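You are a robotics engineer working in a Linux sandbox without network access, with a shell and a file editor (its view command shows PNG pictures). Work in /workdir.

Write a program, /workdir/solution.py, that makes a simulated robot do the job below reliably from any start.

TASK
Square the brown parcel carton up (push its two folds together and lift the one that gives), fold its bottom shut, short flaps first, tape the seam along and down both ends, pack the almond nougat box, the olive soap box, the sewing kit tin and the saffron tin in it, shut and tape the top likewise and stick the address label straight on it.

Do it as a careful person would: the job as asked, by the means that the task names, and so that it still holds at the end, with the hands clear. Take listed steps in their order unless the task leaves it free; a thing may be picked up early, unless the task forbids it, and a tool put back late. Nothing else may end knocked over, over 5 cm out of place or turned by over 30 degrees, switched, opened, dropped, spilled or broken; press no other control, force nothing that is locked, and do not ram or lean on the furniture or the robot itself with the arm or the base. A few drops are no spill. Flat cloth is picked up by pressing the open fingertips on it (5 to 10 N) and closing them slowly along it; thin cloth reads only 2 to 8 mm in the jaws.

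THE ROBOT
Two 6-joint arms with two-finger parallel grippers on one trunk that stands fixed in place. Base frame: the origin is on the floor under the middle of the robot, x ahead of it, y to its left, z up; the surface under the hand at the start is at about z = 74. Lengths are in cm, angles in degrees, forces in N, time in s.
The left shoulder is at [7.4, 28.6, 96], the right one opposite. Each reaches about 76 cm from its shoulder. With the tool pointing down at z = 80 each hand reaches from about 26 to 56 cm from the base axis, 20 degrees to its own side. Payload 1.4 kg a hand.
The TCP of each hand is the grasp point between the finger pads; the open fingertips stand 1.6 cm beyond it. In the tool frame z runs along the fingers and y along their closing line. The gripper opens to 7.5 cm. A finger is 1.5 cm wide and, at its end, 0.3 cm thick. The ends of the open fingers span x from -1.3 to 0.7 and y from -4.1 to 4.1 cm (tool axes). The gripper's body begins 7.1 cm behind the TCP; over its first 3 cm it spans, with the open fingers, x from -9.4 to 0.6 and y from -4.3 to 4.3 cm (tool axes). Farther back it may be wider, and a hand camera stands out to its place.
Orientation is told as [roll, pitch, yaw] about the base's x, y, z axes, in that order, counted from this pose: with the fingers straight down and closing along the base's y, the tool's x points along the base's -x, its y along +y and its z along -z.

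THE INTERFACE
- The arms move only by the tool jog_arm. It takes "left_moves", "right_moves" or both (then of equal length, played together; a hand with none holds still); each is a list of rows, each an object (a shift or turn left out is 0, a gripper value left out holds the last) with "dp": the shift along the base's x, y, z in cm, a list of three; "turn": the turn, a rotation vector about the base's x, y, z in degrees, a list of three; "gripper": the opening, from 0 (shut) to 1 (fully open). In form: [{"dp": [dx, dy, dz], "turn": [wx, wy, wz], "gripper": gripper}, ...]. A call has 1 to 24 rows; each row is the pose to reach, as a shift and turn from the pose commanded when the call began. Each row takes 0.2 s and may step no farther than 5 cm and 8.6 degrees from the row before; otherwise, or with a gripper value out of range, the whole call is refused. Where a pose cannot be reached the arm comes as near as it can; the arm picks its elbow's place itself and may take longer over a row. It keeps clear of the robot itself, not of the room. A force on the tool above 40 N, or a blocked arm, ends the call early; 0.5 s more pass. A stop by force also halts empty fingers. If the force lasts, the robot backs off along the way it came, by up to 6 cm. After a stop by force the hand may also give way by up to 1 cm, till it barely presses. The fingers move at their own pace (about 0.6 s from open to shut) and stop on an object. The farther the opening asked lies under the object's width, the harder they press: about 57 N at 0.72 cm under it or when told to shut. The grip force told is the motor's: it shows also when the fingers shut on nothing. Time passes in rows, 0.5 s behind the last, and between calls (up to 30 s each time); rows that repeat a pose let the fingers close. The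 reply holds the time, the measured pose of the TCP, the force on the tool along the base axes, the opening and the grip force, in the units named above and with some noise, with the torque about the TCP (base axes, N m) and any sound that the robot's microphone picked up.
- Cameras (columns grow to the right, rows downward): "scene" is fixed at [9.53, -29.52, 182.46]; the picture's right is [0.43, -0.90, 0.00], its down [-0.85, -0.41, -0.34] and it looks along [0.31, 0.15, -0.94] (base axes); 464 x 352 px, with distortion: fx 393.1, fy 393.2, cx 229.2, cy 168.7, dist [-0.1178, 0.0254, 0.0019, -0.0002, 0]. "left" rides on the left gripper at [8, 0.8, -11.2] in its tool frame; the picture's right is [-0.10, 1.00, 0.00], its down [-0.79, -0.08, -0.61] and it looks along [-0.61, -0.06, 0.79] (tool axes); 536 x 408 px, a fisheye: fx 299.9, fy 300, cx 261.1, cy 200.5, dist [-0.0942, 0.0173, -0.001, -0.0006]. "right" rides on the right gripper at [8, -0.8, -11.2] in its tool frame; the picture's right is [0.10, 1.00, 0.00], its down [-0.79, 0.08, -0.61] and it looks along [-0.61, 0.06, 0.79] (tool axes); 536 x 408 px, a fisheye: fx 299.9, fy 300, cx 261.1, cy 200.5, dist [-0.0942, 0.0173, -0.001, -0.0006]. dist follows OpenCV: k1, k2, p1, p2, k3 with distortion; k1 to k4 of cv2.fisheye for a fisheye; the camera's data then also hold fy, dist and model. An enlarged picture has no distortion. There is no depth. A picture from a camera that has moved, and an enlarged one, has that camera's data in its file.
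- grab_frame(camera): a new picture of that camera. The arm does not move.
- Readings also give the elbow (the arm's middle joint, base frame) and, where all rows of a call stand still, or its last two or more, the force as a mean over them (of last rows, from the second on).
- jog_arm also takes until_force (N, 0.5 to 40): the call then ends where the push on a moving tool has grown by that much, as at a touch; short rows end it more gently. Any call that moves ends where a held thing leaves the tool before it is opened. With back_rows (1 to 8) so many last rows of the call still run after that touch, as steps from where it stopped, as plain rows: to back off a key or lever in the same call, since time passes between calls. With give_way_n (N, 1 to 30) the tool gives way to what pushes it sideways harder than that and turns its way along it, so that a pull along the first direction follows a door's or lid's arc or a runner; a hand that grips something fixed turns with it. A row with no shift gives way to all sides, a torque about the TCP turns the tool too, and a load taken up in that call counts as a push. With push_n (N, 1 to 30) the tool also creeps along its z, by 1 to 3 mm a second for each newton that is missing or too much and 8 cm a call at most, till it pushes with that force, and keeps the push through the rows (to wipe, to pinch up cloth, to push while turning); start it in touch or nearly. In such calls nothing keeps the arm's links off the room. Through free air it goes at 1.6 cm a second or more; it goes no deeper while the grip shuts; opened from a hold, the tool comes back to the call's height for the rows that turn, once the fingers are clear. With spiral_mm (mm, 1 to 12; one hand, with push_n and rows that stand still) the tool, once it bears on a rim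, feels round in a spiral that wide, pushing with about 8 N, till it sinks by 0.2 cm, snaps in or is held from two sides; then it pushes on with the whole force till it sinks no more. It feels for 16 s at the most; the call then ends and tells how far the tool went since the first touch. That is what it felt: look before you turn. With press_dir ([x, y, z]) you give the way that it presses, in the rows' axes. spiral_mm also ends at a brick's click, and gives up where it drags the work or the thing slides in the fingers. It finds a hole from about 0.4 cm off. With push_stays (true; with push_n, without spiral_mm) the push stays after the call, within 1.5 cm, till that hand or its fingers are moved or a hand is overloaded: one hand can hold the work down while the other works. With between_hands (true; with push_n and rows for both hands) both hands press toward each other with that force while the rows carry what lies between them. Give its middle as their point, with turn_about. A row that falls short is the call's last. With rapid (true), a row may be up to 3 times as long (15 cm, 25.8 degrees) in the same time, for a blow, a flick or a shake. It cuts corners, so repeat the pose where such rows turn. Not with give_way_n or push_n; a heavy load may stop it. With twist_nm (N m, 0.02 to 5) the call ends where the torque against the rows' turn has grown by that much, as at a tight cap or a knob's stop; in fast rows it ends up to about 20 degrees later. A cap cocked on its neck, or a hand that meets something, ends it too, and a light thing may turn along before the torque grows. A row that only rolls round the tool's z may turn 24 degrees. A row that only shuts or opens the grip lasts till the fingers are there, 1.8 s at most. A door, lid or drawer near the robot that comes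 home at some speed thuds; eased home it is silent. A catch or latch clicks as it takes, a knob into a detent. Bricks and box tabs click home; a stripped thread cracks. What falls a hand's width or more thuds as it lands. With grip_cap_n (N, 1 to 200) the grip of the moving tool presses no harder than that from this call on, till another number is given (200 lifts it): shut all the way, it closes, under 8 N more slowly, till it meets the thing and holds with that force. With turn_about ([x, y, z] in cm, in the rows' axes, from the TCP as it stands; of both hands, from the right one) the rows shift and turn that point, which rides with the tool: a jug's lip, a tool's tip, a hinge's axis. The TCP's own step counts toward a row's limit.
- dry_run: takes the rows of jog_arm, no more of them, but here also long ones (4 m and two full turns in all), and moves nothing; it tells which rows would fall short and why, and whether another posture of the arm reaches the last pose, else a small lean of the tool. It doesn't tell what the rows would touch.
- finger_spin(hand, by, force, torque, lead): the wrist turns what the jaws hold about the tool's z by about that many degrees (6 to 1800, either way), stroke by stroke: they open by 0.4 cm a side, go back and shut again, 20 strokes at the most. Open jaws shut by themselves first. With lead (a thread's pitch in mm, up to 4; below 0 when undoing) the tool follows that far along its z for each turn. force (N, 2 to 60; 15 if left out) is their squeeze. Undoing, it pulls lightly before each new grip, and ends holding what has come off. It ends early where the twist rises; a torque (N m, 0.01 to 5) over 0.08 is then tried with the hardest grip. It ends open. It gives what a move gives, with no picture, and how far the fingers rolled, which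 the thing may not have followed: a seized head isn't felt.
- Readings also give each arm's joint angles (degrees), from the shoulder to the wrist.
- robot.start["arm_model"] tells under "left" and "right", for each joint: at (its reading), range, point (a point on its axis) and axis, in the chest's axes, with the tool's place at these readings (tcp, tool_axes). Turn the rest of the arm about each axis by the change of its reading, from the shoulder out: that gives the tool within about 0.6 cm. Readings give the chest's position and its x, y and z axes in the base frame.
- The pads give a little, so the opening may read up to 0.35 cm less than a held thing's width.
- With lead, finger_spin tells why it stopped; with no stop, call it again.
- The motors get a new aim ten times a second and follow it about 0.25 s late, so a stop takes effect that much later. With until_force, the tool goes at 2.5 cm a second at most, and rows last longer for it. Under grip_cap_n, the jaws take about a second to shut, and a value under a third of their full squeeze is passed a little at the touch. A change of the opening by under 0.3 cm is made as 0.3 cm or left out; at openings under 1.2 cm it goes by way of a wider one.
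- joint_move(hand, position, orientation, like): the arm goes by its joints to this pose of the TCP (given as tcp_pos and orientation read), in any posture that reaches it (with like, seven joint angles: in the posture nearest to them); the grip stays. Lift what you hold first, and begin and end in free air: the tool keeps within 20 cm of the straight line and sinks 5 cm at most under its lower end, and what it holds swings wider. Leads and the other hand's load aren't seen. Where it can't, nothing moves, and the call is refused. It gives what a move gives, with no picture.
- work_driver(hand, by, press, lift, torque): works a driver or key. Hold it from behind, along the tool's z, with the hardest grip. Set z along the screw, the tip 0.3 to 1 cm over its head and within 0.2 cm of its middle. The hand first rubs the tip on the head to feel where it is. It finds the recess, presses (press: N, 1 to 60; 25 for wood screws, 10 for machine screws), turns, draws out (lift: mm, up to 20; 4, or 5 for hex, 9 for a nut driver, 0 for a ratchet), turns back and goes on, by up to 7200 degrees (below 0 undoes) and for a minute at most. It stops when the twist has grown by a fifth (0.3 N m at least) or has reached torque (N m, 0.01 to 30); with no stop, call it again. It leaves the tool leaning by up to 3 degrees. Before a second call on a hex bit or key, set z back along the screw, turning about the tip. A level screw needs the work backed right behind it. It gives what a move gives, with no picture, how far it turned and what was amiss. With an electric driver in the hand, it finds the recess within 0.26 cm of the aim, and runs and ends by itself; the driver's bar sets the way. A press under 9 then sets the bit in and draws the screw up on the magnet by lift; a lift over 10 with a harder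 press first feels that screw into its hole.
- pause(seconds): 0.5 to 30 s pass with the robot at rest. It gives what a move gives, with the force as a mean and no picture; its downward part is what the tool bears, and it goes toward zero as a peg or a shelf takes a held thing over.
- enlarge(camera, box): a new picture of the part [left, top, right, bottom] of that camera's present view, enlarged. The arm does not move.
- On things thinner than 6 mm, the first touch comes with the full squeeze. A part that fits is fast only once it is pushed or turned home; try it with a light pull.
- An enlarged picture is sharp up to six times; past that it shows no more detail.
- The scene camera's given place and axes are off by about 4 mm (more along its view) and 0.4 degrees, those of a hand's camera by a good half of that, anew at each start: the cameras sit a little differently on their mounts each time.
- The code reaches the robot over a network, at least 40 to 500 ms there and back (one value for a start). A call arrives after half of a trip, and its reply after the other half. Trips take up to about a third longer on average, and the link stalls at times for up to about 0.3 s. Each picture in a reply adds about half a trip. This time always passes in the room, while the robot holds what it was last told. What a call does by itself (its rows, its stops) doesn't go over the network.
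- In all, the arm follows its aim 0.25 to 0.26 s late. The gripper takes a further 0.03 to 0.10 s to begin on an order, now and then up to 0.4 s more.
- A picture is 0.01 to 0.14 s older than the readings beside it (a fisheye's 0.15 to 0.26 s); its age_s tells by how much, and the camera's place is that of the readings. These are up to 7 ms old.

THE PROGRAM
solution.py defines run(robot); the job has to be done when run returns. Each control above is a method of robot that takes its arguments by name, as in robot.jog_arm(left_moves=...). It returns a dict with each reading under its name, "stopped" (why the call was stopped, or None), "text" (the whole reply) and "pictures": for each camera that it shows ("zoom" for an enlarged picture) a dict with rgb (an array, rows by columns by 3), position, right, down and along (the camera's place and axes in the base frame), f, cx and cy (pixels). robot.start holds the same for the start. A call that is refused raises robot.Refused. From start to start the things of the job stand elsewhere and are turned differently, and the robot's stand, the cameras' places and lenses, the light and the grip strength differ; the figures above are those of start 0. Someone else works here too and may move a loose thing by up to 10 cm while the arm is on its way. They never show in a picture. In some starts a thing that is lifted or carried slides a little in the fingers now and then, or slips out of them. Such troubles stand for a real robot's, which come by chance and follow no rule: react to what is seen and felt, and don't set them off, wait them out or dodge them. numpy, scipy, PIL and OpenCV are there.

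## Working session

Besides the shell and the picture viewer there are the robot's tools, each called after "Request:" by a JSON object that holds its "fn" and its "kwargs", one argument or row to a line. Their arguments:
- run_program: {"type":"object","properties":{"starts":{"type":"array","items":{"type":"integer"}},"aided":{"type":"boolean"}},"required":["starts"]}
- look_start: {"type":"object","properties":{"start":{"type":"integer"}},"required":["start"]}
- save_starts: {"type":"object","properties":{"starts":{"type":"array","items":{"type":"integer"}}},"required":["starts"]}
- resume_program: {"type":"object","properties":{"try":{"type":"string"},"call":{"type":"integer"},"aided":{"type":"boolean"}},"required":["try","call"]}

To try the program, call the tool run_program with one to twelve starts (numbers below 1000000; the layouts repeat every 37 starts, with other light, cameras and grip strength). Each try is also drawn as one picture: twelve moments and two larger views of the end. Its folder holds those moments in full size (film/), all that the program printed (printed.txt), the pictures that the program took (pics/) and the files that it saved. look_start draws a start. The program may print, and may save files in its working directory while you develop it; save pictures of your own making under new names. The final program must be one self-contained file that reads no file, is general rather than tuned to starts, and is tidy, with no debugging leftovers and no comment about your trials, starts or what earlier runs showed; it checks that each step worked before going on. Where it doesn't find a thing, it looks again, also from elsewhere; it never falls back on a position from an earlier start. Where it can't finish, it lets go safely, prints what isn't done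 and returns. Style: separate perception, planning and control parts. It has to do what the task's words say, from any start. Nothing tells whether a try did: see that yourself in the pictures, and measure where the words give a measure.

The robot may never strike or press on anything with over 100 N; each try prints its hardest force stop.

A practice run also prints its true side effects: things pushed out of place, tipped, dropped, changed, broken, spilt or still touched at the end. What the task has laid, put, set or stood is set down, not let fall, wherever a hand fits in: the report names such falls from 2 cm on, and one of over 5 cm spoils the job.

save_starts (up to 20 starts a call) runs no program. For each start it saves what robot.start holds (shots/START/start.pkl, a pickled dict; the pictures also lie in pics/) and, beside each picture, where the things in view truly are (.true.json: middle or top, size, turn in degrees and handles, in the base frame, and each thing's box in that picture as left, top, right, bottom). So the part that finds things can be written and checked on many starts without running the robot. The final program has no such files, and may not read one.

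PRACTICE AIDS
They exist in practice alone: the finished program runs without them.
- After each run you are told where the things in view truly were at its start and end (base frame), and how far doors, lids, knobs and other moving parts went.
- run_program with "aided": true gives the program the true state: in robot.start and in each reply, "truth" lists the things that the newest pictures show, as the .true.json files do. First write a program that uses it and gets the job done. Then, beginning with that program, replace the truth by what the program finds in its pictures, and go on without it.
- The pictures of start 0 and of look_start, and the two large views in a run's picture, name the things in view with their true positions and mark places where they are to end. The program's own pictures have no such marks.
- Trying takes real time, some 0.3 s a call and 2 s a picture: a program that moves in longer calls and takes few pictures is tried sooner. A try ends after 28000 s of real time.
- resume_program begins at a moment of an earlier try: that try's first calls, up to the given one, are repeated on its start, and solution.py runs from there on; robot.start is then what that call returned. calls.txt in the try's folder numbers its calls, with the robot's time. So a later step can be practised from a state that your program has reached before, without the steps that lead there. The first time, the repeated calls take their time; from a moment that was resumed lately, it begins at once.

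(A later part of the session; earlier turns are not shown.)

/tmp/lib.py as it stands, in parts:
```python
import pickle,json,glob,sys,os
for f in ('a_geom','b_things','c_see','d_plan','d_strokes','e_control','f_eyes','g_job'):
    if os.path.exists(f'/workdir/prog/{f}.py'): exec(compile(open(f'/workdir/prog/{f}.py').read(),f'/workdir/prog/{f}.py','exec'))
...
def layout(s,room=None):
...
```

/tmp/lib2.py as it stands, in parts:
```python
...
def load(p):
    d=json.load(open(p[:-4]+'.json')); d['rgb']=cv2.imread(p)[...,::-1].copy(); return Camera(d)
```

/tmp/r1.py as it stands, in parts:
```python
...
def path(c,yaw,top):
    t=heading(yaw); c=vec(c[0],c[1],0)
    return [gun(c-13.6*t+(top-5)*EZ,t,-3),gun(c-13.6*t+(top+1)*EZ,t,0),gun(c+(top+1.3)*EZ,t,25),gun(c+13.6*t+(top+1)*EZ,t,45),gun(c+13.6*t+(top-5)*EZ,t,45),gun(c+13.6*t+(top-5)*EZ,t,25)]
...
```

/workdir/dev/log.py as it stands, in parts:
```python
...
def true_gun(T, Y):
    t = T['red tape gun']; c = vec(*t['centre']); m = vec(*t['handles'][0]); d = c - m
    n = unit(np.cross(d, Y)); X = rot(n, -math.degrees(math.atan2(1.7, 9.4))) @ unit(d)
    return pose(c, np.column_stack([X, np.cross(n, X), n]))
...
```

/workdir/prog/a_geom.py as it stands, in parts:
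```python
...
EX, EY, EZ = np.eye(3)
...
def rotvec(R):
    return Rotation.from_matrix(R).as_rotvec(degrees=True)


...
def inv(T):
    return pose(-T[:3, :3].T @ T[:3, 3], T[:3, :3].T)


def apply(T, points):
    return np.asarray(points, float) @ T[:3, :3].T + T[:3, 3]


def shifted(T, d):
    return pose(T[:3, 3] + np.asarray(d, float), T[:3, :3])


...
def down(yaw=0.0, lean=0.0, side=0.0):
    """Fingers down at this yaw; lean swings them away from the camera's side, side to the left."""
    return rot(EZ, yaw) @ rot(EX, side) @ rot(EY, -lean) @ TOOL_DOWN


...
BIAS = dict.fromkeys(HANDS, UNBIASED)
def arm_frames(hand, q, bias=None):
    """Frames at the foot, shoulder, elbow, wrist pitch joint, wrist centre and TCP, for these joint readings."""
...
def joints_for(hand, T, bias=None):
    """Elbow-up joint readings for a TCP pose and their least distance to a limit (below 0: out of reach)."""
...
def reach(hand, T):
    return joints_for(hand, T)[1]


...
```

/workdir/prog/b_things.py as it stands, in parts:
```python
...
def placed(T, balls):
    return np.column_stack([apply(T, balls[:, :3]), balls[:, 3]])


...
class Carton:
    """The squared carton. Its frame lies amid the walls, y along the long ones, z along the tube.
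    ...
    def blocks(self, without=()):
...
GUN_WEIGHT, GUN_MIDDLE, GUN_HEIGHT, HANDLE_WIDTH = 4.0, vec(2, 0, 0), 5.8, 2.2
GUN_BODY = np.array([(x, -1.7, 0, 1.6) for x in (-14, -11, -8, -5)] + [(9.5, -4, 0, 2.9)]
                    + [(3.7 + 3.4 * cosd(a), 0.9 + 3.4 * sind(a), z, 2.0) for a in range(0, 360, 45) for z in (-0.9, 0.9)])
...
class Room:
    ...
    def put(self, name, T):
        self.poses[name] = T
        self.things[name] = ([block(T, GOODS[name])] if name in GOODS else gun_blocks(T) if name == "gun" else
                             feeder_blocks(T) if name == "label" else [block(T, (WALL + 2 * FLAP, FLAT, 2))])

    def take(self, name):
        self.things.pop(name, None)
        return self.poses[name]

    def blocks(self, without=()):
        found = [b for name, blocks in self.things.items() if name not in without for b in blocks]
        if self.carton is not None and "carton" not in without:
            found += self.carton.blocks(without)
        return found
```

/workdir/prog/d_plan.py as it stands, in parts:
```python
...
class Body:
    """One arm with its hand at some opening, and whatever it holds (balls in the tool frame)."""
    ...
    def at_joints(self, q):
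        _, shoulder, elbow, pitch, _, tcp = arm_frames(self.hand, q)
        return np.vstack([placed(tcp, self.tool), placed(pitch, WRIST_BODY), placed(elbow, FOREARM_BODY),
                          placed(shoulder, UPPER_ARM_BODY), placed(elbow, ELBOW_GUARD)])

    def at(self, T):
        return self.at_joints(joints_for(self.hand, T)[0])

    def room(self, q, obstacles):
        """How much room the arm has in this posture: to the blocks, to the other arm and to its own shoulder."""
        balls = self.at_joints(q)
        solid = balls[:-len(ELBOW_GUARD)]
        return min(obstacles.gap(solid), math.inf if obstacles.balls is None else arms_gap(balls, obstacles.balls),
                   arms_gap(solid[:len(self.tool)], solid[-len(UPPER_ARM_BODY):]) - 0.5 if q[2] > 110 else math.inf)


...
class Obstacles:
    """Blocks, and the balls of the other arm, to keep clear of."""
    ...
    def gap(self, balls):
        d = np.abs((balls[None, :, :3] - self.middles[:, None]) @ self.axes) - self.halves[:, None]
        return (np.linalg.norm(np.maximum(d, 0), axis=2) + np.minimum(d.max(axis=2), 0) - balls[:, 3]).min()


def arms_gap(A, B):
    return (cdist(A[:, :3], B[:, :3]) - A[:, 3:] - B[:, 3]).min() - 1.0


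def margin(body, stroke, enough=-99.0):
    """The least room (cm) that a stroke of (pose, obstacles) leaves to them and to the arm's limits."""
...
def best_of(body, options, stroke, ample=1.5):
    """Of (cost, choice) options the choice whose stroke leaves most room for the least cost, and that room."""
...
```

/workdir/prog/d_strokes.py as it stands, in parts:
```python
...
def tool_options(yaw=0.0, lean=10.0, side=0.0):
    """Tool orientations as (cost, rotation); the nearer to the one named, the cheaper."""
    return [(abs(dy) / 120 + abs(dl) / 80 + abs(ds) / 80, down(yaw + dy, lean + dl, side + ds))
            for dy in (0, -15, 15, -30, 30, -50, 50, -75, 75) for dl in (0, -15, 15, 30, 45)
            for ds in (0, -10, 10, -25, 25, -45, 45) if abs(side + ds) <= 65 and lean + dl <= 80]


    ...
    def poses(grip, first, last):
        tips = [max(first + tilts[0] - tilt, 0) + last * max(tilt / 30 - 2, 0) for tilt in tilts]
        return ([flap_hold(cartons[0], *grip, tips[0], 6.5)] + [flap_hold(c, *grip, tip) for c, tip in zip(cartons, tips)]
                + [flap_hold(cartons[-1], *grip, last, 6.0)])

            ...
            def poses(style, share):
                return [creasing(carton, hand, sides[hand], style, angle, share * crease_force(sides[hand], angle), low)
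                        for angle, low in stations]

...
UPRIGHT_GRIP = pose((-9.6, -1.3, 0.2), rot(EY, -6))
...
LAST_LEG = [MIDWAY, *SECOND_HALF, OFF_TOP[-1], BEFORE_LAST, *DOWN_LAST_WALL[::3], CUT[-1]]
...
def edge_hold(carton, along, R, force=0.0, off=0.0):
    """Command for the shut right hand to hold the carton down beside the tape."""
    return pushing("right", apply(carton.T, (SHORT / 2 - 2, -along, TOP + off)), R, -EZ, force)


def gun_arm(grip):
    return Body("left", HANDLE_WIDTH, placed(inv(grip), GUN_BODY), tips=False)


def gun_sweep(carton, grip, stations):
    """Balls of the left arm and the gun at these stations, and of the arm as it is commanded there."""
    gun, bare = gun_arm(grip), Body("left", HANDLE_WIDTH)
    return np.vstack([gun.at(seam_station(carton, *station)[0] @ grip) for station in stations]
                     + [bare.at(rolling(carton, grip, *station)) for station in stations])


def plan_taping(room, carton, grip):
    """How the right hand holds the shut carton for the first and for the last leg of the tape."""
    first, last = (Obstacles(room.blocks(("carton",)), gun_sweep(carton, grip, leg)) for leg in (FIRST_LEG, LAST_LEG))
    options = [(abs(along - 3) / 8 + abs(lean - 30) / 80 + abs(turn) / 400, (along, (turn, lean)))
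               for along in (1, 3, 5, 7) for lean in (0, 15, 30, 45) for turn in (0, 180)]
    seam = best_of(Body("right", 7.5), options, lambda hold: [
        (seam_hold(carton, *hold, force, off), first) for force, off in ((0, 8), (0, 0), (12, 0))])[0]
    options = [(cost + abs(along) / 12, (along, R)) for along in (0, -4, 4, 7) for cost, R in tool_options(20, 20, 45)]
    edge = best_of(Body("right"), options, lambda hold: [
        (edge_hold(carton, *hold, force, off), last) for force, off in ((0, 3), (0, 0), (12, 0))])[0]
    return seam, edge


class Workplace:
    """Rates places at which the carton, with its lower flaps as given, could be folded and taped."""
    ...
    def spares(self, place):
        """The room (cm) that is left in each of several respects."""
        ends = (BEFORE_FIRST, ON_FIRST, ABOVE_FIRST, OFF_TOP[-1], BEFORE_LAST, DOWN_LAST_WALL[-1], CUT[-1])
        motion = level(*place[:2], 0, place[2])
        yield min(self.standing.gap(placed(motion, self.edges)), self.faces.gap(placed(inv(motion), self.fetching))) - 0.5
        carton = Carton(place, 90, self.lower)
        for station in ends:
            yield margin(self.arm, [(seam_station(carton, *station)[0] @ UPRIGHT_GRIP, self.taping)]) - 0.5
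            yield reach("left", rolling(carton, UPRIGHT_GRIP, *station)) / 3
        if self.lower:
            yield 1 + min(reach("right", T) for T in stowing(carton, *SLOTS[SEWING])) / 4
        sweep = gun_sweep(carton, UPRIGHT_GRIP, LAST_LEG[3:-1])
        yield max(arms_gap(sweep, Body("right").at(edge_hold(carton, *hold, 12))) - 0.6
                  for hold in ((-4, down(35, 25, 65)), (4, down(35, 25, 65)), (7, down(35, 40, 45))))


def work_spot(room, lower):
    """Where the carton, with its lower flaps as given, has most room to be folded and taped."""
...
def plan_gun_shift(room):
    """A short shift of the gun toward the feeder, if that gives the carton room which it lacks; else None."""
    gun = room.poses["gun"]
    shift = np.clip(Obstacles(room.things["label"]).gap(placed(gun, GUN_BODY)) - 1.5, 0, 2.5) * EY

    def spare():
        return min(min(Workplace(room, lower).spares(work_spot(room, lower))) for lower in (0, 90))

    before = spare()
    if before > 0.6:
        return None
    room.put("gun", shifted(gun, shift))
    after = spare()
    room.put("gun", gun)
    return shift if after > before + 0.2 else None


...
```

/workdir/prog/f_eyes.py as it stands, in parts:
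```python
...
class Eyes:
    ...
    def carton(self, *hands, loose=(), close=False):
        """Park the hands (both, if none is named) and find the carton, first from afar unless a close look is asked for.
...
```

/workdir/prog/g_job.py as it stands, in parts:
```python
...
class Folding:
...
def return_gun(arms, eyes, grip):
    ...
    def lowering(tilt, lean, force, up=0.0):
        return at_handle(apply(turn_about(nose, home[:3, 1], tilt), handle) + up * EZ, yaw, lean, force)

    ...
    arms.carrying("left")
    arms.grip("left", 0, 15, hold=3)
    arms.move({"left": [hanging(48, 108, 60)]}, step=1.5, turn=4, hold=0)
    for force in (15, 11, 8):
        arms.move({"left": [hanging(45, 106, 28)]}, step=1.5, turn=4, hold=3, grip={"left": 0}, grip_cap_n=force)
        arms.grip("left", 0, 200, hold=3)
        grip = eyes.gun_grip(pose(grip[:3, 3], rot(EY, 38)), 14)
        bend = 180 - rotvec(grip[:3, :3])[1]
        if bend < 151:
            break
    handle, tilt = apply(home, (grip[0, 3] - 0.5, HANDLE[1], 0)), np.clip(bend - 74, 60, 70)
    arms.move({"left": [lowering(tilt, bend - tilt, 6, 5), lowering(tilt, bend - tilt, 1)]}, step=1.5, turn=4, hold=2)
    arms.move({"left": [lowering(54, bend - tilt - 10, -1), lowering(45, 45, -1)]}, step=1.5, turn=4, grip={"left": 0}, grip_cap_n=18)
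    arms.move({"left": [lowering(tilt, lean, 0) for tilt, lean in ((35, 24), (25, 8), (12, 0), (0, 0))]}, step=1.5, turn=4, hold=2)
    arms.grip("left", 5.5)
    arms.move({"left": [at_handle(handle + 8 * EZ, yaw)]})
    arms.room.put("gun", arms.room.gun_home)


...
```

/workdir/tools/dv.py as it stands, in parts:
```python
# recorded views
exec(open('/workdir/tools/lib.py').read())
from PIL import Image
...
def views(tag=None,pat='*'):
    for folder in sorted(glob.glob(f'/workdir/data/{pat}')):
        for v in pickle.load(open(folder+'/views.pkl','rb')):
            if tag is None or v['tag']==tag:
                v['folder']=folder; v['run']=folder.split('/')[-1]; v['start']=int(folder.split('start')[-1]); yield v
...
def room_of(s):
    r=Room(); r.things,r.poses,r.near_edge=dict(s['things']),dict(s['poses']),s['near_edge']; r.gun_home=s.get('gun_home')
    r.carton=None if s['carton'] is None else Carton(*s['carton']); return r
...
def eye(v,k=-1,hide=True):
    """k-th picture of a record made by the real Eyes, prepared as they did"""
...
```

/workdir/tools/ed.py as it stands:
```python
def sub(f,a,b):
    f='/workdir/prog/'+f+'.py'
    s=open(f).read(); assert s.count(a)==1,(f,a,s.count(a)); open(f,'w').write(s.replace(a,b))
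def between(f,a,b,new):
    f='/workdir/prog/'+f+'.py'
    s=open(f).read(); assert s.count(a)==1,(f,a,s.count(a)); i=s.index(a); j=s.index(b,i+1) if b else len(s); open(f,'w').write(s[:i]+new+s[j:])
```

```bash
cd /workdir && export OMP_NUM_THREADS=1 OPENBLAS_NUM_THREADS=1 && cat > /tmp/t5.py <<'EOF'
exec(open('/workdir/tools/dv.py').read())
for run in sorted(set(v['run'] for v in views('sight_roller','1[34]*'))):
    if not os.path.exists(f'/workdir/runs/{run}/trace.pkl') or run<'134': continue
    TR=pickle.load(open(f'/workdir/runs/{run}/trace.pkl','rb'))
    V=list(views('sight_roller',run))
    for v,w in zip(V,V[1:]+[None]):
        if len(v['args'])<3 or (w is not None and w['n']-v['n']<5): continue
        BIAS.update(v['before']['bias']); room=room_of(v['room']); carton=room.carton; grip=v['args'][0]
        es=[e for e in TR if v['n']-2<=e['n']<=v['n']+9 and 'withdraw' not in e['phase']]
        best=(99,)
        for e in es:
            L=gun_arm(grip).at(e['at']['left']); q=joints_for('right',e['at']['right'])[0]; R=Body('right').at_joints(q)
            d=np.linalg.norm(L[:,:3]-R[-2,:3],axis=1)-L[:,3]; i=d.argmin()
            if d[i]<best[0]: best=(d[i],i,apply(inv(arm_frames('right',q)[2]),L[i,:3]).round(0),np.linalg.norm((e['at']['left']-e['aim']['left'])[:2,3]),np.linalg.norm(e['F']['left'][:2]))
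        Rw=[Body('right').at(e['at']['right'])[-2,:3] for e in es]
        plan=min(np.linalg.norm(S[:3]-Rw[0])-S[3] for S in gun_sweep(carton,grip,LAST_LEG)[:-len(LAST_LEG)*76])
        print(run,v['n'],carton.place[:3].round(),int(carton.lower),'plan %.1f'%plan,'d %.1f'%best[0],best[1],best[2],'lag %.1f F %.0f'%best[3:],'elbow moved %.1f'%np.ptp(Rw,axis=0).max())
EOF
python3 /tmp/t5.py
```

```text
138_start35 168 [ 43.   3. -50.] 0 plan 4.6 d 34.3 49 [29. 24. -6.] lag 0.4 F 3 elbow moved 14.3
138_start35 181 [ 43.   3. -50.] 0 plan 11.4 d 10.9 46 [-4. 10.  2.] lag 0.7 F 1 elbow moved 30.4
138_start35 381 [ 43.   3. -50.] 90 plan 7.3 d 37.7 83 [27. 33. 24.] lag 0.5 F 2 elbow moved 9.8
138_start35 394 [ 43.   3. -50.] 90 plan 13.0 d 12.5 45 [ 1. 14.  8.] lag 0.4 F 1 elbow moved 28.1
138_start47 178 [ 42.   2. -47.] 0 plan 5.0 d 33.0 49 [27. 24. -7.] lag 0.2 F 3 elbow moved 15.7
138_start47 191 [ 42.   2. -47.] 0 plan 10.4 d 10.4 57 [ 2. 11. -1.] lag 0.4 F 3 elbow moved 0.4
138_start47 386 [ 41.   5. -48.] 90 plan 7.5 d 38.4 83 [27. 32. 26.] lag 0.0 F 3 elbow moved 11.1
138_start47 399 [ 41.   5. -48.] 90 plan 12.6 d 12.3 46 [ 2. 14.  6.] lag 0.5 F 2 elbow moved 2.2
138_start47 446 [ 41.   5. -49.] 90 plan 7.9 d 38.6 83 [27. 33. 26.] lag 0.2 F 2 elbow moved 0.6
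138_start47 461 [ 41.   5. -49.] 90 plan 11.4 d 11.5 46 [ 4. 13.  6.] lag 0.3 F 1 elbow moved 1.7
138_start47 508 [ 41.   5. -49.] 90 plan 8.1 d 38.6 83 [27. 32. 26.] lag 0.1 F 3 elbow moved 0.6
138_start47 523 [ 41.   5. -49.] 90 plan 11.5 d 11.5 46 [ 4. 13.  6.] lag 0.7 F 1 elbow moved 1.6
138_start52 173 [ 41.  -0. -52.] 0 plan 5.7 d 42.2 83 [34. 36. 18.] lag 0.3 F 2 elbow moved 0.0
138_start52 189 [ 41.  -0. -52.] 0 plan 10.2 d 10.3 45 [-0. 11.  3.] lag 0.8 F 3 elbow moved 27.3
138_start52 379 [ 39.  -3. -52.] 90 plan 6.9 d 39.6 49 [38. 24.  2.] lag 0.2 F 1 elbow moved 12.7
138_start52 392 [ 39.  -3. -52.] 90 plan 11.5 d 13.8 45 [ 6. 11. -5.] lag 0.6 F 3 elbow moved 25.9
138_start54 165 [ 44.  -5. -55.] 0 plan 5.7 d 31.2 49 [25. 23. -8.] lag 0.4 F 3 elbow moved 17.4
138_start54 178 [ 44.  -5. -55.] 0 plan 10.2 d 9.9 61 [ 1. 12.  4.] lag 1.2 F 2 elbow moved 30.4
138_start54 371 [ 43.  -5. -60.] 90 plan 6.8 d 38.5 49 [37. 23. -0.] lag 0.4 F 2 elbow moved 13.3
138_start54 385 [ 43.  -5. -60.] 90 plan 12.8 d 11.9 45 [-0. 13.  2.] lag 0.1 F 1 elbow moved 27.7
142_start1 169 [ 43.  -2. -52.] 0 plan 5.3 d 32.8 49 [27. 24. -7.] lag 0.3 F 2 elbow moved 16.0
142_start1 182 [ 43.  -2. -52.] 0 plan 11.0 d 10.5 61 [ 3. 13.  4.] lag 1.0 F 2 elbow moved 30.4
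142_start1 362 [ 41.  -1. -56.] 90 plan 7.2 d 38.5 83 [29. 32. 26.] lag 0.3 F 7 elbow moved 10.9
142_start1 376 [ 41.  -1. -56.] 90 plan 11.4 d 11.3 46 [ 2. 13.  4.] lag 0.5 F 1 elbow moved 26.5
142_start52 177 [ 41.  -1. -50.] 0 plan 5.5 d 32.9 49 [28. 23. -7.] lag 0.3 F 2 elbow moved 16.1
142_start52 190 [ 41.  -1. -50.] 0 plan 11.0 d 11.0 61 [ 3. 13.  4.] lag 0.6 F 3 elbow moved 30.0
142_start52 381 [ 38.  -2. -52.] 90 plan 6.7 d 41.0 83 [28. 35. 28.] lag 0.1 F 2 elbow moved 9.5
142_start52 394 [ 38.  -2. -52.] 90 plan 12.6 d 12.1 45 [ 1. 14.  4.] lag 0.3 F 1 elbow moved 23.0
142_start8 165 [ 43.  -5. -54.] 0 plan 6.0 d 31.7 49 [25. 24. -7.] lag 0.5 F 3 elbow moved 17.5
142_start8 178 [ 43.  -5. -54.] 0 plan 10.1 d 10.0 61 [ 1. 12.  4.] lag 0.9 F 5 elbow moved 30.8
142_start8 425 [ 41.  -6. -60.] 90 plan 6.4 d 38.8 83 [27. 34. 26.] lag 0.2 F 4 elbow moved 9.1
142_start8 438 [ 41.  -6. -60.] 90 plan 12.7 d 12.4 45 [ 3. 14.  5.] lag 0.4 F 1 elbow moved 20.1
143_start11 186 [ 39.  -7. -58.] 0 plan 6.5 d 31.5 49 [25. 23. -8.] lag 0.3 F 3 elbow moved 18.8
143_start11 199 [ 39.  -7. -58.] 0 plan 11.1 d 10.7 61 [-0. 11.  1.] lag 0.8 F 2 elbow moved 28.6
143_start11 384 [ 40.  -7. -61.] 90 plan 6.6 d 38.0 47 [30. 27. 15.] lag 0.3 F 2 elbow moved 14.4
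143_start11 397 [ 40.  -7. -61.] 90 plan 12.8 d 12.7 46 [-1. 13.  0.] lag 0.6 F 5 elbow moved 26.9
143_start11 446 [ 40.  -7. -61.] 90 plan 7.0 d 37.9 47 [30. 27. 15.] lag 0.3 F 3 elbow moved 14.4
143_start11 459 [ 40.  -7. -61.] 90 plan 12.7 d 12.5 46 [-2. 12.  0.] lag 0.6 F 5 elbow moved 27.2
143_start29 170 [ 39.  -8. -60.] 0 plan 6.9 d 31.7 49 [26. 23. -8.] lag 0.3 F 3 elbow moved 18.8
143_start29 183 [ 39.  -8. -60.] 0 plan 11.5 d 11.2 59 [ 1. 12.  1.] lag 0.9 F 4 elbow moved 27.7
143_start29 403 [ 38.  -7. -55.] 90 plan 6.0 d 37.4 47 [29. 28. 14.] lag 0.5 F 2 elbow moved 15.1
143_start29 416 [ 38.  -7. -55.] 90 plan 11.2 d 14.4 45 [ 4.  9. -8.] lag 0.5 F 3 elbow moved 0.0
143_start29 481 [ 38.  -6. -55.] 90 plan 6.3 d 29.5 63 [24. 22. -3.] lag 0.5 F 2 elbow moved 21.9
143_start29 494 [ 38.  -6. -55.] 90 plan 12.3 d 12.7 57 [-0. 12. -2.] lag 0.4 F 2 elbow moved 0.0
143_start36 165 [ 39.  -7. -60.] 0 plan 6.8 d 32.0 49 [26. 23. -7.] lag 0.3 F 2 elbow moved 18.3
143_start36 178 [ 39.  -7. -60.] 0 plan 11.8 d 11.5 59 [ 2. 13.  1.] lag 1.1 F 0 elbow moved 26.7
143_start36 373 [ 39.  -7. -63.] 90 plan 6.7 d 38.4 47 [33. 25. 15.] lag 0.3 F 1 elbow moved 12.7
143_start36 387 [ 39.  -7. -63.] 90 plan 12.1 d 12.1 46 [ 1. 12. -0.] lag 0.7 F 1 elbow moved 23.5
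143_start41 195 [ 38.  -5. -55.] 0 plan 6.3 d 41.6 83 [-44.   1.  20.] lag 0.3 F 0 elbow moved 6.9
143_start41 271 [ 38.  -6. -57.] 0 plan 6.7 d 33.0 49 [27. 23. -7.] lag 0.4 F 3 elbow moved 17.4
143_start41 284 [ 38.  -6. -57.] 0 plan 11.6 d 12.8 45 [-5. 11.  0.] lag 0.5 F 1 elbow moved 0.0
143_start41 342 [ 38.  -6. -59.] 0 plan 7.0 d 32.9 49 [28. 23. -7.] lag 0.5 F 3 elbow moved 17.8
143_start41 355 [ 38.  -6. -59.] 0 plan 12.0 d 11.6 59 [ 3. 13.  1.] lag 1.2 F 3 elbow moved 0.0
144_start47 178 [ 41.   3. -48.] 0 plan 5.3 d 34.8 49 [30. 24. -6.] lag 0.2 F 2 elbow moved 14.5
144_start47 191 [ 41.   3. -48.] 0 plan 11.0 d 11.0 45 [-2. 12.  5.] lag 0.5 F 2 elbow moved 0.0
144_start47 388 [ 42.   4. -49.] 90 plan 7.1 d 38.2 83 [27. 33. 25.] lag 0.2 F 3 elbow moved 10.2
144_start47 401 [ 42.   4. -49.] 90 plan 11.1 d 11.1 46 [ 3. 13.  6.] lag 0.5 F 0 elbow moved 0.1
144_start59 188 [ 39.   1. -46.] 0 plan 5.5 d 42.3 83 [33. 38. 17.] lag 0.4 F 3 elbow moved 0.5
144_start59 203 [ 39.   1. -46.] 0 plan 9.7 d 9.6 61 [ 1. 11.  6.] lag 1.0 F 3 elbow moved 0.0
144_start59 433 [ 37.   0. -48.] 90 plan 6.7 d 40.5 83 [29. 33. 28.] lag 0.3 F 5 elbow moved 9.2
144_start59 447 [ 37.   0. -48.] 90 plan 12.4 d 11.8 45 [ 1. 13.  4.] lag 0.5 F 1 elbow moved 0.0
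144_start59 500 [ 37.   1. -49.] 90 plan 7.3 d 40.2 83 [29. 33. 28.] lag 0.4 F 3 elbow moved 10.3
144_start59 513 [ 37.   1. -49.] 90 plan 12.1 d 12.0 45 [-0. 13.  5.] lag 0.5 F 1 elbow moved 0.0
144_start59 573 [ 37.   1. -50.] 90 plan 7.2 d 40.0 83 [29. 32. 28.] lag 0.4 F 6 elbow moved 0.6
144_start59 588 [ 37.   1. -50.] 90 plan 11.9 d 12.0 46 [ 1. 13.  3.] lag 0.5 F 1 elbow moved 0.0
144_start59 648 [ 37.   0. -49.] 90 plan 7.0 d 40.3 83 [30. 32. 28.] lag 0.4 F 6 elbow moved 9.0
144_start59 661 [ 37.   0. -49.] 90 plan 12.6 d 12.4 45 [ 1. 14.  5.] lag 0.5 F 1 elbow moved 0.0
144_start66 189 [ 40.  -6. -56.] 0 plan 6.8 d 31.3 49 [25. 23. -8.] lag 0.2 F 3 elbow moved 18.6
144_start66 202 [ 40.  -6. -56.] 0 plan 10.9 d 10.7 61 [ 0. 12.  1.] lag 0.8 F 3 elbow moved 29.0
144_start66 392 [ 42.  -3. -54.] 90 plan 6.3 d 38.6 83 [27. 34. 25.] lag 0.5 F 4 elbow moved 8.2
144_start66 405 [ 42.  -3. -54.] 90 plan 11.8 d 11.4 45 [ 6. 12.  8.] lag 0.7 F 3 elbow moved 18.6
145_start31 180 [ 42.  -7. -54.] 0 plan 3.9 d 32.5 49 [27. 22. -9.] lag 0.2 F 2 elbow moved 15.6
145_start31 194 [ 42.  -7. -54.] 0 plan 8.1 d 9.3 45 [ 0. 10.  8.] lag 10.9 F 20 elbow moved 29.9
145_start31 240 [ 42.  -8. -53.] 0 plan 4.1 d 42.4 83 [31. 40. 15.] lag 0.5 F 7 elbow moved 0.5
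145_start31 255 [ 42.  -8. -53.] 0 plan 9.7 d 9.5 45 [-5.  7.  2.] lag 4.8 F 10 elbow moved 30.3
145_start31 301 [ 42.  -8. -54.] 0 plan 3.7 d 33.9 49 [27. 26. -4.] lag 0.3 F 3 elbow moved 16.7
145_start31 315 [ 42.  -8. -54.] 0 plan 9.8 d 9.4 45 [-5.  7.  2.] lag 5.2 F 10 elbow moved 30.3
145_start49 189 [ 42.  -1. -52.] 0 plan 5.2 d 32.9 49 [27. 23. -7.] lag 0.3 F 2 elbow moved 15.7
145_start49 203 [ 42.  -1. -52.] 0 plan 11.2 d 11.2 61 [ 3. 13.  5.] lag 0.8 F 1 elbow moved 30.1
145_start49 401 [ 41.   1. -49.] 90 plan 7.1 d 38.1 83 [28. 32. 25.] lag 0.5 F 4 elbow moved 11.8
145_start49 415 [ 41.   1. -49.] 90 plan 11.7 d 11.3 46 [ 1. 13.  6.] lag 0.9 F 3 elbow moved 28.6
145_start59 205 [ 39.   1. -46.] 0 plan 5.6 d 42.6 83 [33. 38. 18.] lag 0.2 F 6 elbow moved 0.5
145_start59 220 [ 39.   1. -46.] 0 plan 9.7 d 9.3 61 [ 1. 11.  5.] lag 1.0 F 2 elbow moved 0.0
145_start59 455 [ 37.   1. -50.] 90 plan 7.1 d 40.1 83 [30. 31. 29.] lag 0.4 F 3 elbow moved 12.3
145_start59 469 [ 37.   1. -50.] 90 plan 12.0 d 11.7 45 [-1. 12.  3.] lag 0.6 F 1 elbow moved 0.0
```

```bash
cd /workdir && export OMP_NUM_THREADS=1 OPENBLAS_NUM_THREADS=1 && grep -n "GUN_PARTS" -A3 prog/b_things.py prog/c_see.py | head -24 | cut -c1-200; cat > /tmp/t6.py <<'EOF'
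exec(open('/workdir/tools/lib.py').read())
room=layout(31); room.take('flat'); room.take('gun')
GUN_BODY=np.vstack([GUN_BODY,(-14,-1.7,0,2.9)])
holds=[(along,yaw,lean,side) for along in (-4,0,2,4,7) for yaw,lean,side in ((20,20,45),(20,20,55),(20,20,65),(35,25,65),(35,35,45),(35,35,55),(35,35,65),(5,5,55),(5,5,65),(-10,-10,65),(50,50,45),(50,50,55))]
for lower in (0,90):
  for place in [(42,2,-49),(42,-1,-52),(42,-4,-52),(42,-4,-58),(42,-7,-55),(39,-7,-58),(39,-4,-52),(44,-4,-55),(39,1,-46),(40,5,-43)]:
    carton=Carton((*place,90),90,lower)
    last=Obstacles(room.blocks(("carton",)), gun_sweep(carton, UPRIGHT_GRIP, LAST_LEG))
    m=[margin(Body('right'),[(edge_hold(carton,h[0],down(*h[1:]),f,o),last) for f,o in ((0,3),(0,0),(12,0))]) for h in holds]
    o=np.argsort(m)[::-1][:4]
    print(lower,place,[(round(float(m[i]),1),*holds[i]) for i in o])
EOF
python3 /tmp/t6.py
```

```text
prog/c_see.py:240:GUN_PARTS = np.array([prism(HANDLE + rectangle(12.8, HANDLE_WIDTH), -1.5, 1.5), prism(disc(ROLL, 5.4), -2.4, 2.4)])
prog/c_see.py-241-CARD_COLOURS = dict(card=1.0, orange=0.0, yellow=0.7, grey=-0.6)
prog/c_see.py-242-
prog/c_see.py-243-# A thing's parts, the height of its middle, what the colours are worth to it, its farthest turn and its least contrast
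--
prog/c_see.py:246:         "gun": Look(GUN_PARTS, GUN_HEIGHT / 2, dict(red=1.5, orange=1.0, yellow=0.0, card=-0.5), 48, 0.55),
prog/c_see.py:247:         "handle": Look(GUN_PARTS[:1], GUN_HEIGHT / 2, dict(red=1.0), 48, 0.5),
prog/c_see.py-248-         "label": Look(rectangle(*LABEL)[None], FEEDER_HEIGHT, dict(grey=1.0, blue=0.0), 48, 0.15),
prog/c_see.py-249-         "stuck": Look(rectangle(*LABEL)[None], 2 * TOP, dict(grey=1.0, blue=0.5), 180, 0.45),
prog/c_see.py-250-         **{name: Look(box_faces(*GOODS[name]), GOODS[name][2] / 2, {"grey": 0.1, "card": -0.5, "orange": -0.5, colour: 1.5}, 180, 0.3)
--
prog/c_see.py:507:HELD_GUN = np.array([*GUN_PARTS, prism([(8.5, 3.3), (13.0, -5.7)], -2.4, 2.4), prism(disc(ROLLER, ROLLER_RADIUS), -2.4, 2.4),
prog/c_see.py-508-                     prism(disc(ROLL, 3.7), 2.4, 2.5), prism(disc(ROLL, 3.7), -2.5, -2.4),
prog/c_see.py-509-                     prism([(-3.7, -3.2), (-3.7, 2.2), (6.3, 2.2), (14.8, -4.4), (13.8, -5.6)], -2.9, -2.6)])
prog/c_see.py-510-HELD_COLOURS = (RED_PART, TAPE_PART, TAPE_PART, dict(TAPE_PART, grey=-0.3), RED_PART, RED_PART, STEEL_PART)
--
prog/c_see.py:533:    return gun, *plan.match(apply(gun, HELD_GUN), plan.evidence(red=1.0, orange=1.0, card=-0.5), layers, len(GUN_PARTS))
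prog/c_see.py-534-
prog/c_see.py-535-
prog/c_see.py-536-def find_held_label(camera, near):
0 (42, 2, -49) [(1.2, -4, 35, 25, 65), (0.8, 7, 35, 25, 65), (0.7, 7, -10, -10, 65), (0.6, 7, 5, 5, 65)]
0 (42, -1, -52) [(1.2, -4, 35, 25, 65), (0.6, 7, 35, 35, 65), (0.5, 7, -10, -10, 65), (0.5, 7, 20, 20, 65)]
0 (42, -4, -52) [(0.3, -4, 35, 25, 65), (-1.2, 0, 35, 25, 65), (-1.4, 7, 35, 35, 65), (-1.4, 7, -10, -10, 65)]
0 (42, -4, -58) [(1.4, 0, 35, 25, 65), (1.3, -4, 35, 25, 65), (1.2, 2, 35, 25, 65), (1.1, 7, 35, 35, 65)]
0 (42, -7, -55) [(-1.0, 0, 35, 25, 65), (-1.5, 2, 35, 25, 65), (-1.9, 4, 35, 25, 65), (-2.0, -4, 35, 25, 65)]
0 (39, -7, -58) [(1.3, -4, 35, 25, 65), (0.4, 0, 35, 25, 65), (0.1, 2, 35, 25, 65), (-0.2, 4, 35, 25, 65)]
0 (39, -4, -52) [(-0.5, -4, 35, 25, 65), (-1.4, 0, 35, 25, 65), (-1.5, 7, 50, 50, 45), (-1.6, 7, 35, 25, 65)]
0 (44, -4, -55) [(0.6, 0, 35, 25, 65), (0.1, 2, 35, 25, 65), (-0.1, 7, 35, 25, 65), (-0.1, 4, 35, 25, 65)]
0 (39, 1, -46) [(-0.4, 7, 20, 20, 65), (-0.4, 7, 5, 5, 65), (-0.4, 7, -10, -10, 65), (-0.4, 7, 35, 35, 65)]
0 (40, 5, -43) [(0.3, 7, 35, 25, 65), (-0.2, 4, 35, 25, 65), (-0.5, 7, -10, -10, 65), (-0.6, 7, 5, 5, 65)]
90 (42, 2, -49) [(1.6, 7, 35, 35, 65), (1.5, 7, -10, -10, 65), (1.5, 7, 20, 20, 65), (1.5, 7, 5, 5, 65)]
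90 (42, -1, -52) [(1.0, 7, 50, 50, 55), (0.9, 7, 35, 35, 65), (0.9, 7, 50, 50, 45), (0.8, 7, 20, 20, 65)]
90 (42, -4, -52) [(-1.1, 7, 50, 50, 55), (-1.2, 7, 35, 35, 65), (-1.2, 7, 50, 50, 45), (-1.2, 7, 35, 35, 55)]
90 (42, -4, -58) [(1.4, 7, 35, 35, 65), (1.3, 7, 20, 20, 65), (1.3, 7, -10, -10, 65), (1.3, 7, 5, 5, 65)]
90 (42, -7, -55) [(-1.9, 7, 35, 35, 65), (-2.0, 7, 20, 20, 65), (-2.0, 7, 5, 5, 65), (-2.0, 7, -10, -10, 65)]
90 (39, -7, -58) [(-1.5, 7, 35, 35, 65), (-1.5, 7, -10, -10, 65), (-1.5, 7, 20, 20, 65), (-1.5, 7, 5, 5, 65)]
90 (39, -4, -52) [(-1.4, 7, 35, 35, 65), (-1.5, 7, 50, 50, 55), (-1.5, 7, -10, -10, 65), (-1.5, 7, 20, 20, 65)]
90 (44, -4, -55) [(0.1, 7, 50, 50, 55), (-0.0, 7, 50, 50, 45), (-0.0, 7, 35, 35, 65), (-0.1, 7, 35, 35, 55)]
90 (39, 1, -46) [(0.1, 7, 35, 35, 65), (-0.0, 7, 50, 50, 55), (-0.0, 7, 20, 20, 65), (-0.1, 7, 50, 50, 45)]
90 (40, 5, -43) [(1.2, 7, 50, 50, 45), (1.0, 7, 50, 50, 55), (1.0, 7, 35, 35, 65), (0.9, 7, 35, 35, 45)]
```

```bash
cd /workdir && export OMP_NUM_THREADS=1 OPENBLAS_NUM_THREADS=1 && cat > /tmp/p2.py <<'EOF'
exec(open('/workdir/tools/ed.py').read())
sub('b_things', "[(x, -1.7, 0, 1.6) for x in (-14, -11, -8, -5)] + [(9.5, -4, 0, 2.9)]", "[(x, -1.7, 0, 1.6) for x in (-11, -8, -5)] + [(-14.2, -1.7, 0, 2.2), (9.5, -4, 0, 2.9)]")
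sub('d_strokes', '''def gun_arm(grip):''', '''# Edge holds (along, orientation) with the hand so flat that the right elbow stays out of the gun's way
FLAT_HOLDS = [(along, down(35, lean, 65)) for along, lean in ((0, 25), (7, 35), (-4, 25), (7, 25), (3, 25))]


def gun_arm(grip):''')
sub('d_strokes', '''for cost, R in tool_options(20, 20, 45)]
    edge = best_of(Body("right"), options, lambda hold: [
        (edge_hold(carton, *hold, force, off), last) for force, off in ((0, 3), (0, 0), (12, 0))])[0]''',
'''for cost, R in tool_options(20, 20, 45)]
    edge = best_of(Body("right"), options + [(0.5, hold) for hold in FLAT_HOLDS], lambda hold: [
        (edge_hold(carton, *hold, force, off), last) for force, off in ((0, 3), (0, 0), (12, 0))], 2.0)[0]''')
sub('d_strokes', '''        sweep = gun_sweep(carton, UPRIGHT_GRIP, LAST_LEG[3:-1])
        yield max(arms_gap(sweep, Body("right").at(edge_hold(carton, *hold, 12))) - 0.6
                  for hold in ((-4, down(35, 25, 65)), (4, down(35, 25, 65)), (7, down(35, 40, 45))))''',
'''        sweep, holding = gun_sweep(carton, UPRIGHT_GRIP, LAST_LEG[2:-1]), (edge_hold(carton, *hold) for hold in FLAT_HOLDS)
        yield max(min(arms_gap(sweep, Body("right").at(T)) - 0.6, reach("right", T) / 4 - 0.5) for T in holding)''')
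EOF
python3 /tmp/p2.py; cat > /tmp/g2.py <<'EOF'
exec(open('/workdir/tools/lib.py').read())
for s in map(int,sys.argv[1:]):
    room=layout(s); g=room.poses['gun']; free=Obstacles(room.things["label"]).gap(placed(g, GUN_BODY))
    out=f'{s} gun{np.round(g[:2,3]).astype(int)} free {free:.1f}'
    for sh in (0,2.5,5):
        sh=min(sh,max(free-1.5,0)); room.put('gun',shifted(g,sh*EY)); out+=f' || {sh:.1f}'; ms=[]
        for lower in (0,90):
            p=work_spot(room,lower); sp=np.array(list(Workplace(room,lower).spares(p))); ms.append(sp.min())
            out+=f' {tuple(p[:3].astype(int).tolist())}{sp.min():.1f}@{sp.argmin()}'.replace(', ',',')
        if min(ms)>1.0 or sh>=free-1.5: break
    print(out,flush=True)
EOF
time (python3 /tmp/g2.py 4 8 11 12 13 17 20 1 0 > /tmp/o1.txt &  python3 /tmp/g2.py 22 29 31 32 36 15 9 34 > /tmp/o2.txt; wait); cat /tmp/o1.txt /tmp/o2.txt
```

```text
4 gun[40 15] free 5.7 || 0.0 (39,-6,-55)-0.2@1 (37,-1,-46)-2.1@0 || 2.5 (39,-3,-52)-0.2@0 (37,-2,-49)-1.2@11 || 4.2 (39,-2,-52)0.1@11 (37,0,-46)-0.9@11
8 gun[55 18] free 3.3 || 0.0 (41,-5,-58)1.2@0 (43,-5,-58)0.8@16 || 1.8 (42,-4,-55)1.1@15 (43,-4,-58)1.5@16
11 gun[47 16] free 3.1 || 0.0 (42,-7,-58)-0.0@0 (43,-4,-58)1.1@0 || 1.6 (40,-6,-58)0.6@11 (43,-3,-58)1.6@0
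12 gun[45 21] free 3.1 || 0.0 (42,-2,-55)1.6@0 (41,0,-49)0.2@1 || 1.6 (42,0,-55)1.5@0 (42,2,-46)0.3@16
13 gun[41 31] free 5.2 || 0.0 (40,5,-46)1.5@11 (38,6,-40)0.8@11 || 2.5 (40,5,-46)1.5@11 (38,9,-37)1.2@15
17 gun[60 19] free 5.8 || 0.0 (42,-4,-55)1.1@15 (43,-4,-58)1.5@16
20 gun[43 31] free 4.7 || 0.0 (41,5,-46)1.6@15 (39,7,-40)0.9@1 || 2.5 (41,5,-46)1.6@15 (38,9,-37)1.2@15
1 gun[47 22] free 4.0 || 0.0 (42,-1,-52)1.4@15 (42,0,-52)1.4@0
0 gun[45 27] free 2.7 || 0.0 (42,3,-49)1.7@0 (42,2,-49)1.6@16
22 gun[36 22] free 2.2 || 0.0 (40,1,-49)0.9@0 (40,1,-49)0.4@3 || 0.7 (40,1,-49)1.0@0 (40,2,-49)0.7@0
29 gun[46 16] free 4.3 || 0.0 (41,-7,-58)0.5@15 (41,-4,-55)0.1@16 || 2.5 (41,-5,-58)1.4@11 (42,-2,-55)1.2@1
31 gun[52 16] free 6.7 || 0.0 (41,-7,-58)0.5@15 (41,-6,-61)0.9@0 || 2.5 (41,-5,-58)1.4@11 (42,-4,-58)1.2@0
32 gun[45 26] free 2.9 || 0.0 (42,2,-49)1.4@15 (39,2,-46)0.7@11 || 1.4 (42,3,-49)1.7@1 (39,2,-46)0.7@11
36 gun[46 16] free 6.1 || 0.0 (41,-7,-58)0.5@0 (41,-4,-61)1.2@0 || 2.5 (41,-5,-58)1.4@0 (42,-3,-58)2.2@11
15 gun[43 22] free 4.9 || 0.0 (42,-1,-52)1.4@15 (41,1,-49)1.1@0
9 gun[48 20] free 5.6 || 0.0 (42,-3,-55)1.6@15 (42,-2,-55)1.6@16
34 gun[38 27] free 3.9 || 0.0 (41,5,-46)1.6@15 (40,5,-43)1.2@16
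real	3m19.833s
user	4m52.359s
sys	0m18.460s
```

```bash
cd /workdir && export OMP_NUM_THREADS=1 OPENBLAS_NUM_THREADS=1 && sed -i 's/if before > 0.6:/if before > 0.9:/; s/after > before + 0.2 else/after > before + 0.25 else/' prog/d_strokes.py && cat > /tmp/t7.py <<'EOF'
exec(open('/workdir/tools/dv.py').read())
for run in sorted(glob.glob('/workdir/runs/14[2-5]*'))+sorted(glob.glob('/workdir/runs/138*')):
    TR=pickle.load(open(run+'/trace.pkl','rb')); name=run.split('/')[-1]
    G=[v for v in views('gun_grip',name)]
    for k,e in enumerate(TR):
        if e['phase'].endswith('return_gun') and e['opening']['left']>5 and TR[k-1]['opening']['left']<3:
            a,b,c=TR[k-3:k]; 
            if TR[k-4]['n']==a['n']-1: a=a
            g=[v for v in G if v['n']<a['n']][-1]; T=g['truth']; true=inv(true_gun(T,g['at']['left'][:3,1]))@g['at']['left'] if 'red tape gun' in T else np.eye(4)
            f=lambda e:','.join('%.1f'%x for x in (e['at']['left']-e['aim']['left'])[[0,2],3])
            print(name,a['n'],'rot %.0f/%.0f x %.1f/%.1f'%(rotvec(g['result'][:3,:3])[1],rotvec(true[:3,:3])[1],g['result'][0,3],true[0,3]),'| z %.1f'%a['at']['left'][2,3],f(a),'F%.0f'%a['F']['left'][2],'|',f(b),'F%.0f'%b['F']['left'][2],'|',f(c),'x0 %.0f'%e['room']['gun_home'][0,3])
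EOF
python3 /tmp/t7.py
```

```text
142_start1 198 rot 39/41 x -9.5/-9.7 | z 97.3 -0.9,-2.0 F-0 | 1.6,2.3 F2 | 0.6,0.6 x0 47
142_start1 392 rot 40/42 x -10.0/-10.3 | z 97.7 -0.8,-2.0 F-0 | 1.5,2.4 F3 | 0.6,0.7 x0 47
142_start52 206 rot 34/35 x -9.7/-10.0 | z 98.2 -0.6,-1.7 F0 | 2.1,3.0 F4 | 0.8,0.5 x0 43
142_start52 410 rot 34/35 x -9.2/-9.7 | z 97.9 -0.6,-1.6 F0 | 2.2,3.1 F2 | 0.8,0.7 x0 43
142_start8 195 rot 33/36 x -9.7/-10.0 | z 97.8 -0.7,-2.3 F-1 | 2.6,4.4 F3 | 0.6,0.4 x0 55
142_start8 455 rot 34/36 x -9.8/-10.1 | z 97.9 -0.7,-2.3 F-1 | 2.9,4.5 F5 | 0.7,0.6 x0 55
143_start11 216 rot 32/34 x -9.3/-9.8 | z 97.6 -0.7,-2.0 F-1 | 2.1,2.9 F4 | 0.8,0.5 x0 47
143_start11 414 rot 34/36 x -9.8/-10.3 | z 98.0 -0.7,-2.0 F-1 | 2.0,2.9 F4 | 0.8,0.6 x0 47
143_start11 476 rot 31/33 x -9.4/-9.9 | z 97.7 -0.7,-2.0 F-2 | 2.1,3.0 F3 | 0.7,0.4 x0 47
143_start29 199 rot 38/41 x -9.5/-9.8 | z 97.6 -0.8,-1.9 F-2 | 1.5,2.4 F4 | 0.6,0.7 x0 46
143_start29 434 rot 38/40 x -9.8/-10.3 | z 98.1 -1.0,-1.7 F-1 | 1.2,2.8 F2 | 0.2,0.8 x0 46
143_start29 511 rot 38/40 x -9.8/-10.2 | z 98.0 -1.0,-1.7 F-1 | 1.3,2.8 F3 | 0.0,0.0 x0 46
143_start36 194 rot 45/48 x -10.0/-10.5 | z 96.9 -0.9,-1.9 F-2 | 0.5,1.2 F2 | 0.5,0.5 x0 47
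143_start36 403 rot 43/46 x -9.8/-10.5 | z 97.3 -0.9,-1.9 F-0 | 1.1,2.2 F3 | 0.5,0.6 x0 47
143_start41 218 rot 28/106 x -6.9/-8.7 | z 98.7 0.2,1.5 F1 | -2.1,-1.2 F-5 | 1.0,1.5 x0 40
143_start41 302 rot 40/42 x -9.6/-9.9 | z 97.6 -0.7,-1.6 F-0 | 2.0,3.0 F5 | 0.7,1.0 x0 40
143_start41 372 rot 42/44 x -9.6/-9.8 | z 97.2 -0.7,-1.7 F-1 | 1.8,2.6 F4 | 1.1,1.0 x0 40
144_start47 208 rot 30/35 x -10.6/-10.5 | z 98.1 -1.1,-2.7 F-1 | 1.6,2.6 F4 | 0.3,0.4 x0 42
144_start47 418 rot 35/38 x -10.0/-10.3 | z 98.0 -0.8,-2.2 F0 | 1.9,2.7 F5 | 0.4,0.5 x0 42
144_start59 220 rot 43/44 x -11.0/-11.0 | z 98.2 -1.2,-1.8 F-1 | 1.4,2.7 F3 | 0.2,0.8 x0 36
144_start59 464 rot 41/45 x -9.8/-10.8 | z 97.8 -1.1,-1.4 F-1 | 1.5,3.1 F4 | 0.3,0.9 x0 36
144_start59 530 rot 38/40 x -9.9/-10.7 | z 98.3 -1.0,-1.4 F-1 | 1.6,3.0 F3 | 0.4,0.9 x0 36
144_start59 605 rot 41/42 x -11.2/-11.2 | z 98.6 -1.2,-1.8 F-1 | 1.5,2.8 F4 | 0.4,0.9 x0 36
144_start59 678 rot 45/46 x -11.4/-11.4 | z 98.1 -1.1,-1.8 F-5 | 1.3,2.5 F3 | 0.4,0.7 x0 36
144_start66 218 rot 43/46 x -9.1/-9.8 | z 96.6 -0.9,-1.9 F-1 | 1.2,1.9 F4 | 0.6,0.6 x0 46
144_start66 421 rot 37/40 x -9.3/-9.9 | z 97.5 -0.6,-1.9 F0 | 1.5,2.0 F3 | 0.6,0.5 x0 46
145_start31 210 rot 35/37 x -9.6/-10.0 | z 98.1 -1.2,-1.8 F-2 | 2.2,4.7 F5 | 0.4,0.9 x0 52
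145_start31 272 rot 39/41 x -10.8/-10.6 | z 98.4 -1.0,-2.3 F-0 | 1.7,2.8 F2 | 0.6,0.4 x0 52
145_start31 330 rot 31/32 x -9.9/-10.3 | z 98.4 -1.2,-1.9 F-0 | 2.5,5.1 F3 | 0.0,0.0 x0 52
145_start49 219 rot 37/39 x -9.8/-10.4 | z 98.2 -0.9,-1.8 F-1 | 1.8,2.6 F4 | 0.5,0.7 x0 45
145_start49 431 rot 40/41 x -11.7/-11.7 | z 99.1 -0.9,-2.1 F-2 | 1.6,2.2 F2 | 0.5,0.6 x0 45
145_start59 237 rot 41/42 x -9.8/-10.0 | z 97.8 -1.2,-1.5 F-1 | 1.4,2.9 F4 | 0.2,1.0 x0 36
145_start59 486 rot 48/47 x -11.3/-11.2 | z 98.2 -1.1,-1.5 F-0 | 1.4,2.6 F2 | 0.3,0.8 x0 36
138_start35 198 rot 35/36 x -9.3/-9.7 | z 98.0 -0.7,-1.9 F-0 | 1.4,3.0 F-0 | 0.5,0.5 x0 66
138_start35 411 rot 36/37 x -9.5/-9.7 | z 98.0 -0.7,-2.0 F-1 | 1.6,3.1 F4 | 0.7,0.7 x0 66
138_start47 208 rot 31/35 x -10.4/-10.1 | z 97.9 -1.0,-2.7 F-0 | 1.8,2.5 F4 | 0.4,0.5 x0 42
138_start47 416 rot 33/36 x -9.9/-9.9 | z 97.9 -1.0,-2.2 F-1 | 1.9,2.8 F2 | 0.3,0.6 x0 42
138_start47 478 rot 32/35 x -9.8/-9.7 | z 97.6 -1.0,-2.4 F-1 | 1.7,2.7 F3 | 0.3,0.5 x0 42
138_start47 540 rot 33/35 x -9.9/-9.8 | z 97.8 -1.0,-2.3 F-1 | 1.9,2.7 F4 | 0.3,0.6 x0 42
138_start52 205 rot 32/31 x -9.8/-9.9 | z 98.4 -0.7,-1.7 F-1 | 2.8,4.0 F6 | 0.9,0.5 x0 43
138_start54 194 rot 46/48 x -10.1/-10.6 | z 96.7 -1.0,-2.4 F-1 | 0.5,0.9 F-1 | 0.5,0.6 x0 60
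138_start54 404 rot 39/41 x -9.9/-10.6 | z 97.8 -1.1,-2.2 F-0 | 0.9,2.5 F2 | 0.2,0.9 x0 60
```

```bash
cd /workdir && cat > /tmp/p3.py <<'EOF'
exec(open('/workdir/tools/ed.py').read())
sub('g_job', "if bend < 151:", "if bend < 144:")
sub('g_job', '''lowering(45, 45, -1)]}, step=1.5, turn=4, grip={"left": 0}, grip_cap_n=18)''', '''lowering(45, 45, -1)]}, step=1.5, turn=4, grip={"left": 0}, grip_cap_n=force + 1)''')
EOF
python3 /tmp/p3.py; grep -h "gun_grip" runs/14[2-5]*/log.txt | awk '{print $1,$6,$11}' | awk '$2>15' | tr '\n' ';' | cut -c1-1500; grep -n "gun_grip\|== " runs/145_start31/log.txt | head -3
```

```text
[197] 39.5 40.8;[391] 40.3 42.2;[205] 33.7 34.7;[409] 33.7 34.9;[193] 33.3 35.6;[453] 33.8 36.1;[215] 32.1 34.2;[413] 34.0 35.9;[475] 31.5 32.7;[198] 38.3 40.5;[433] 37.8 40.1;[510] 37.7 40.0;[193] 45.5 48.5;[402] 42.7 45.8;[211] 22.3 105.8;[214] 26.2 105.7;[217] 28.4 105.8;[301] 39.9 41.7;[371] 42.4 43.6;[207] 30.4 35.0;[417] 34.9 37.8;[219] 43.3 44.1;[463] 41.2 45.0;[529] 38.0 40.2;[604] 41.3 42.5;[677] 45.0 45.8;[217] 42.8 46.0;[420] 37.5 40.0;[206] 25.3 26.9;[209] 35.4 37.3;[268] 25.6 29.3;[271] 38.6 40.7;[328] 31.4 32.1;[218] 37.2 39.1;[430] 39.9 40.9;[236] 40.6 41.9;[485] 47.8 46.7;
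1:== 0 look the table over [1] t0
15:== 1 square the carton up [59] t106
18:== 2 fold the bottom shut [75] t194
```

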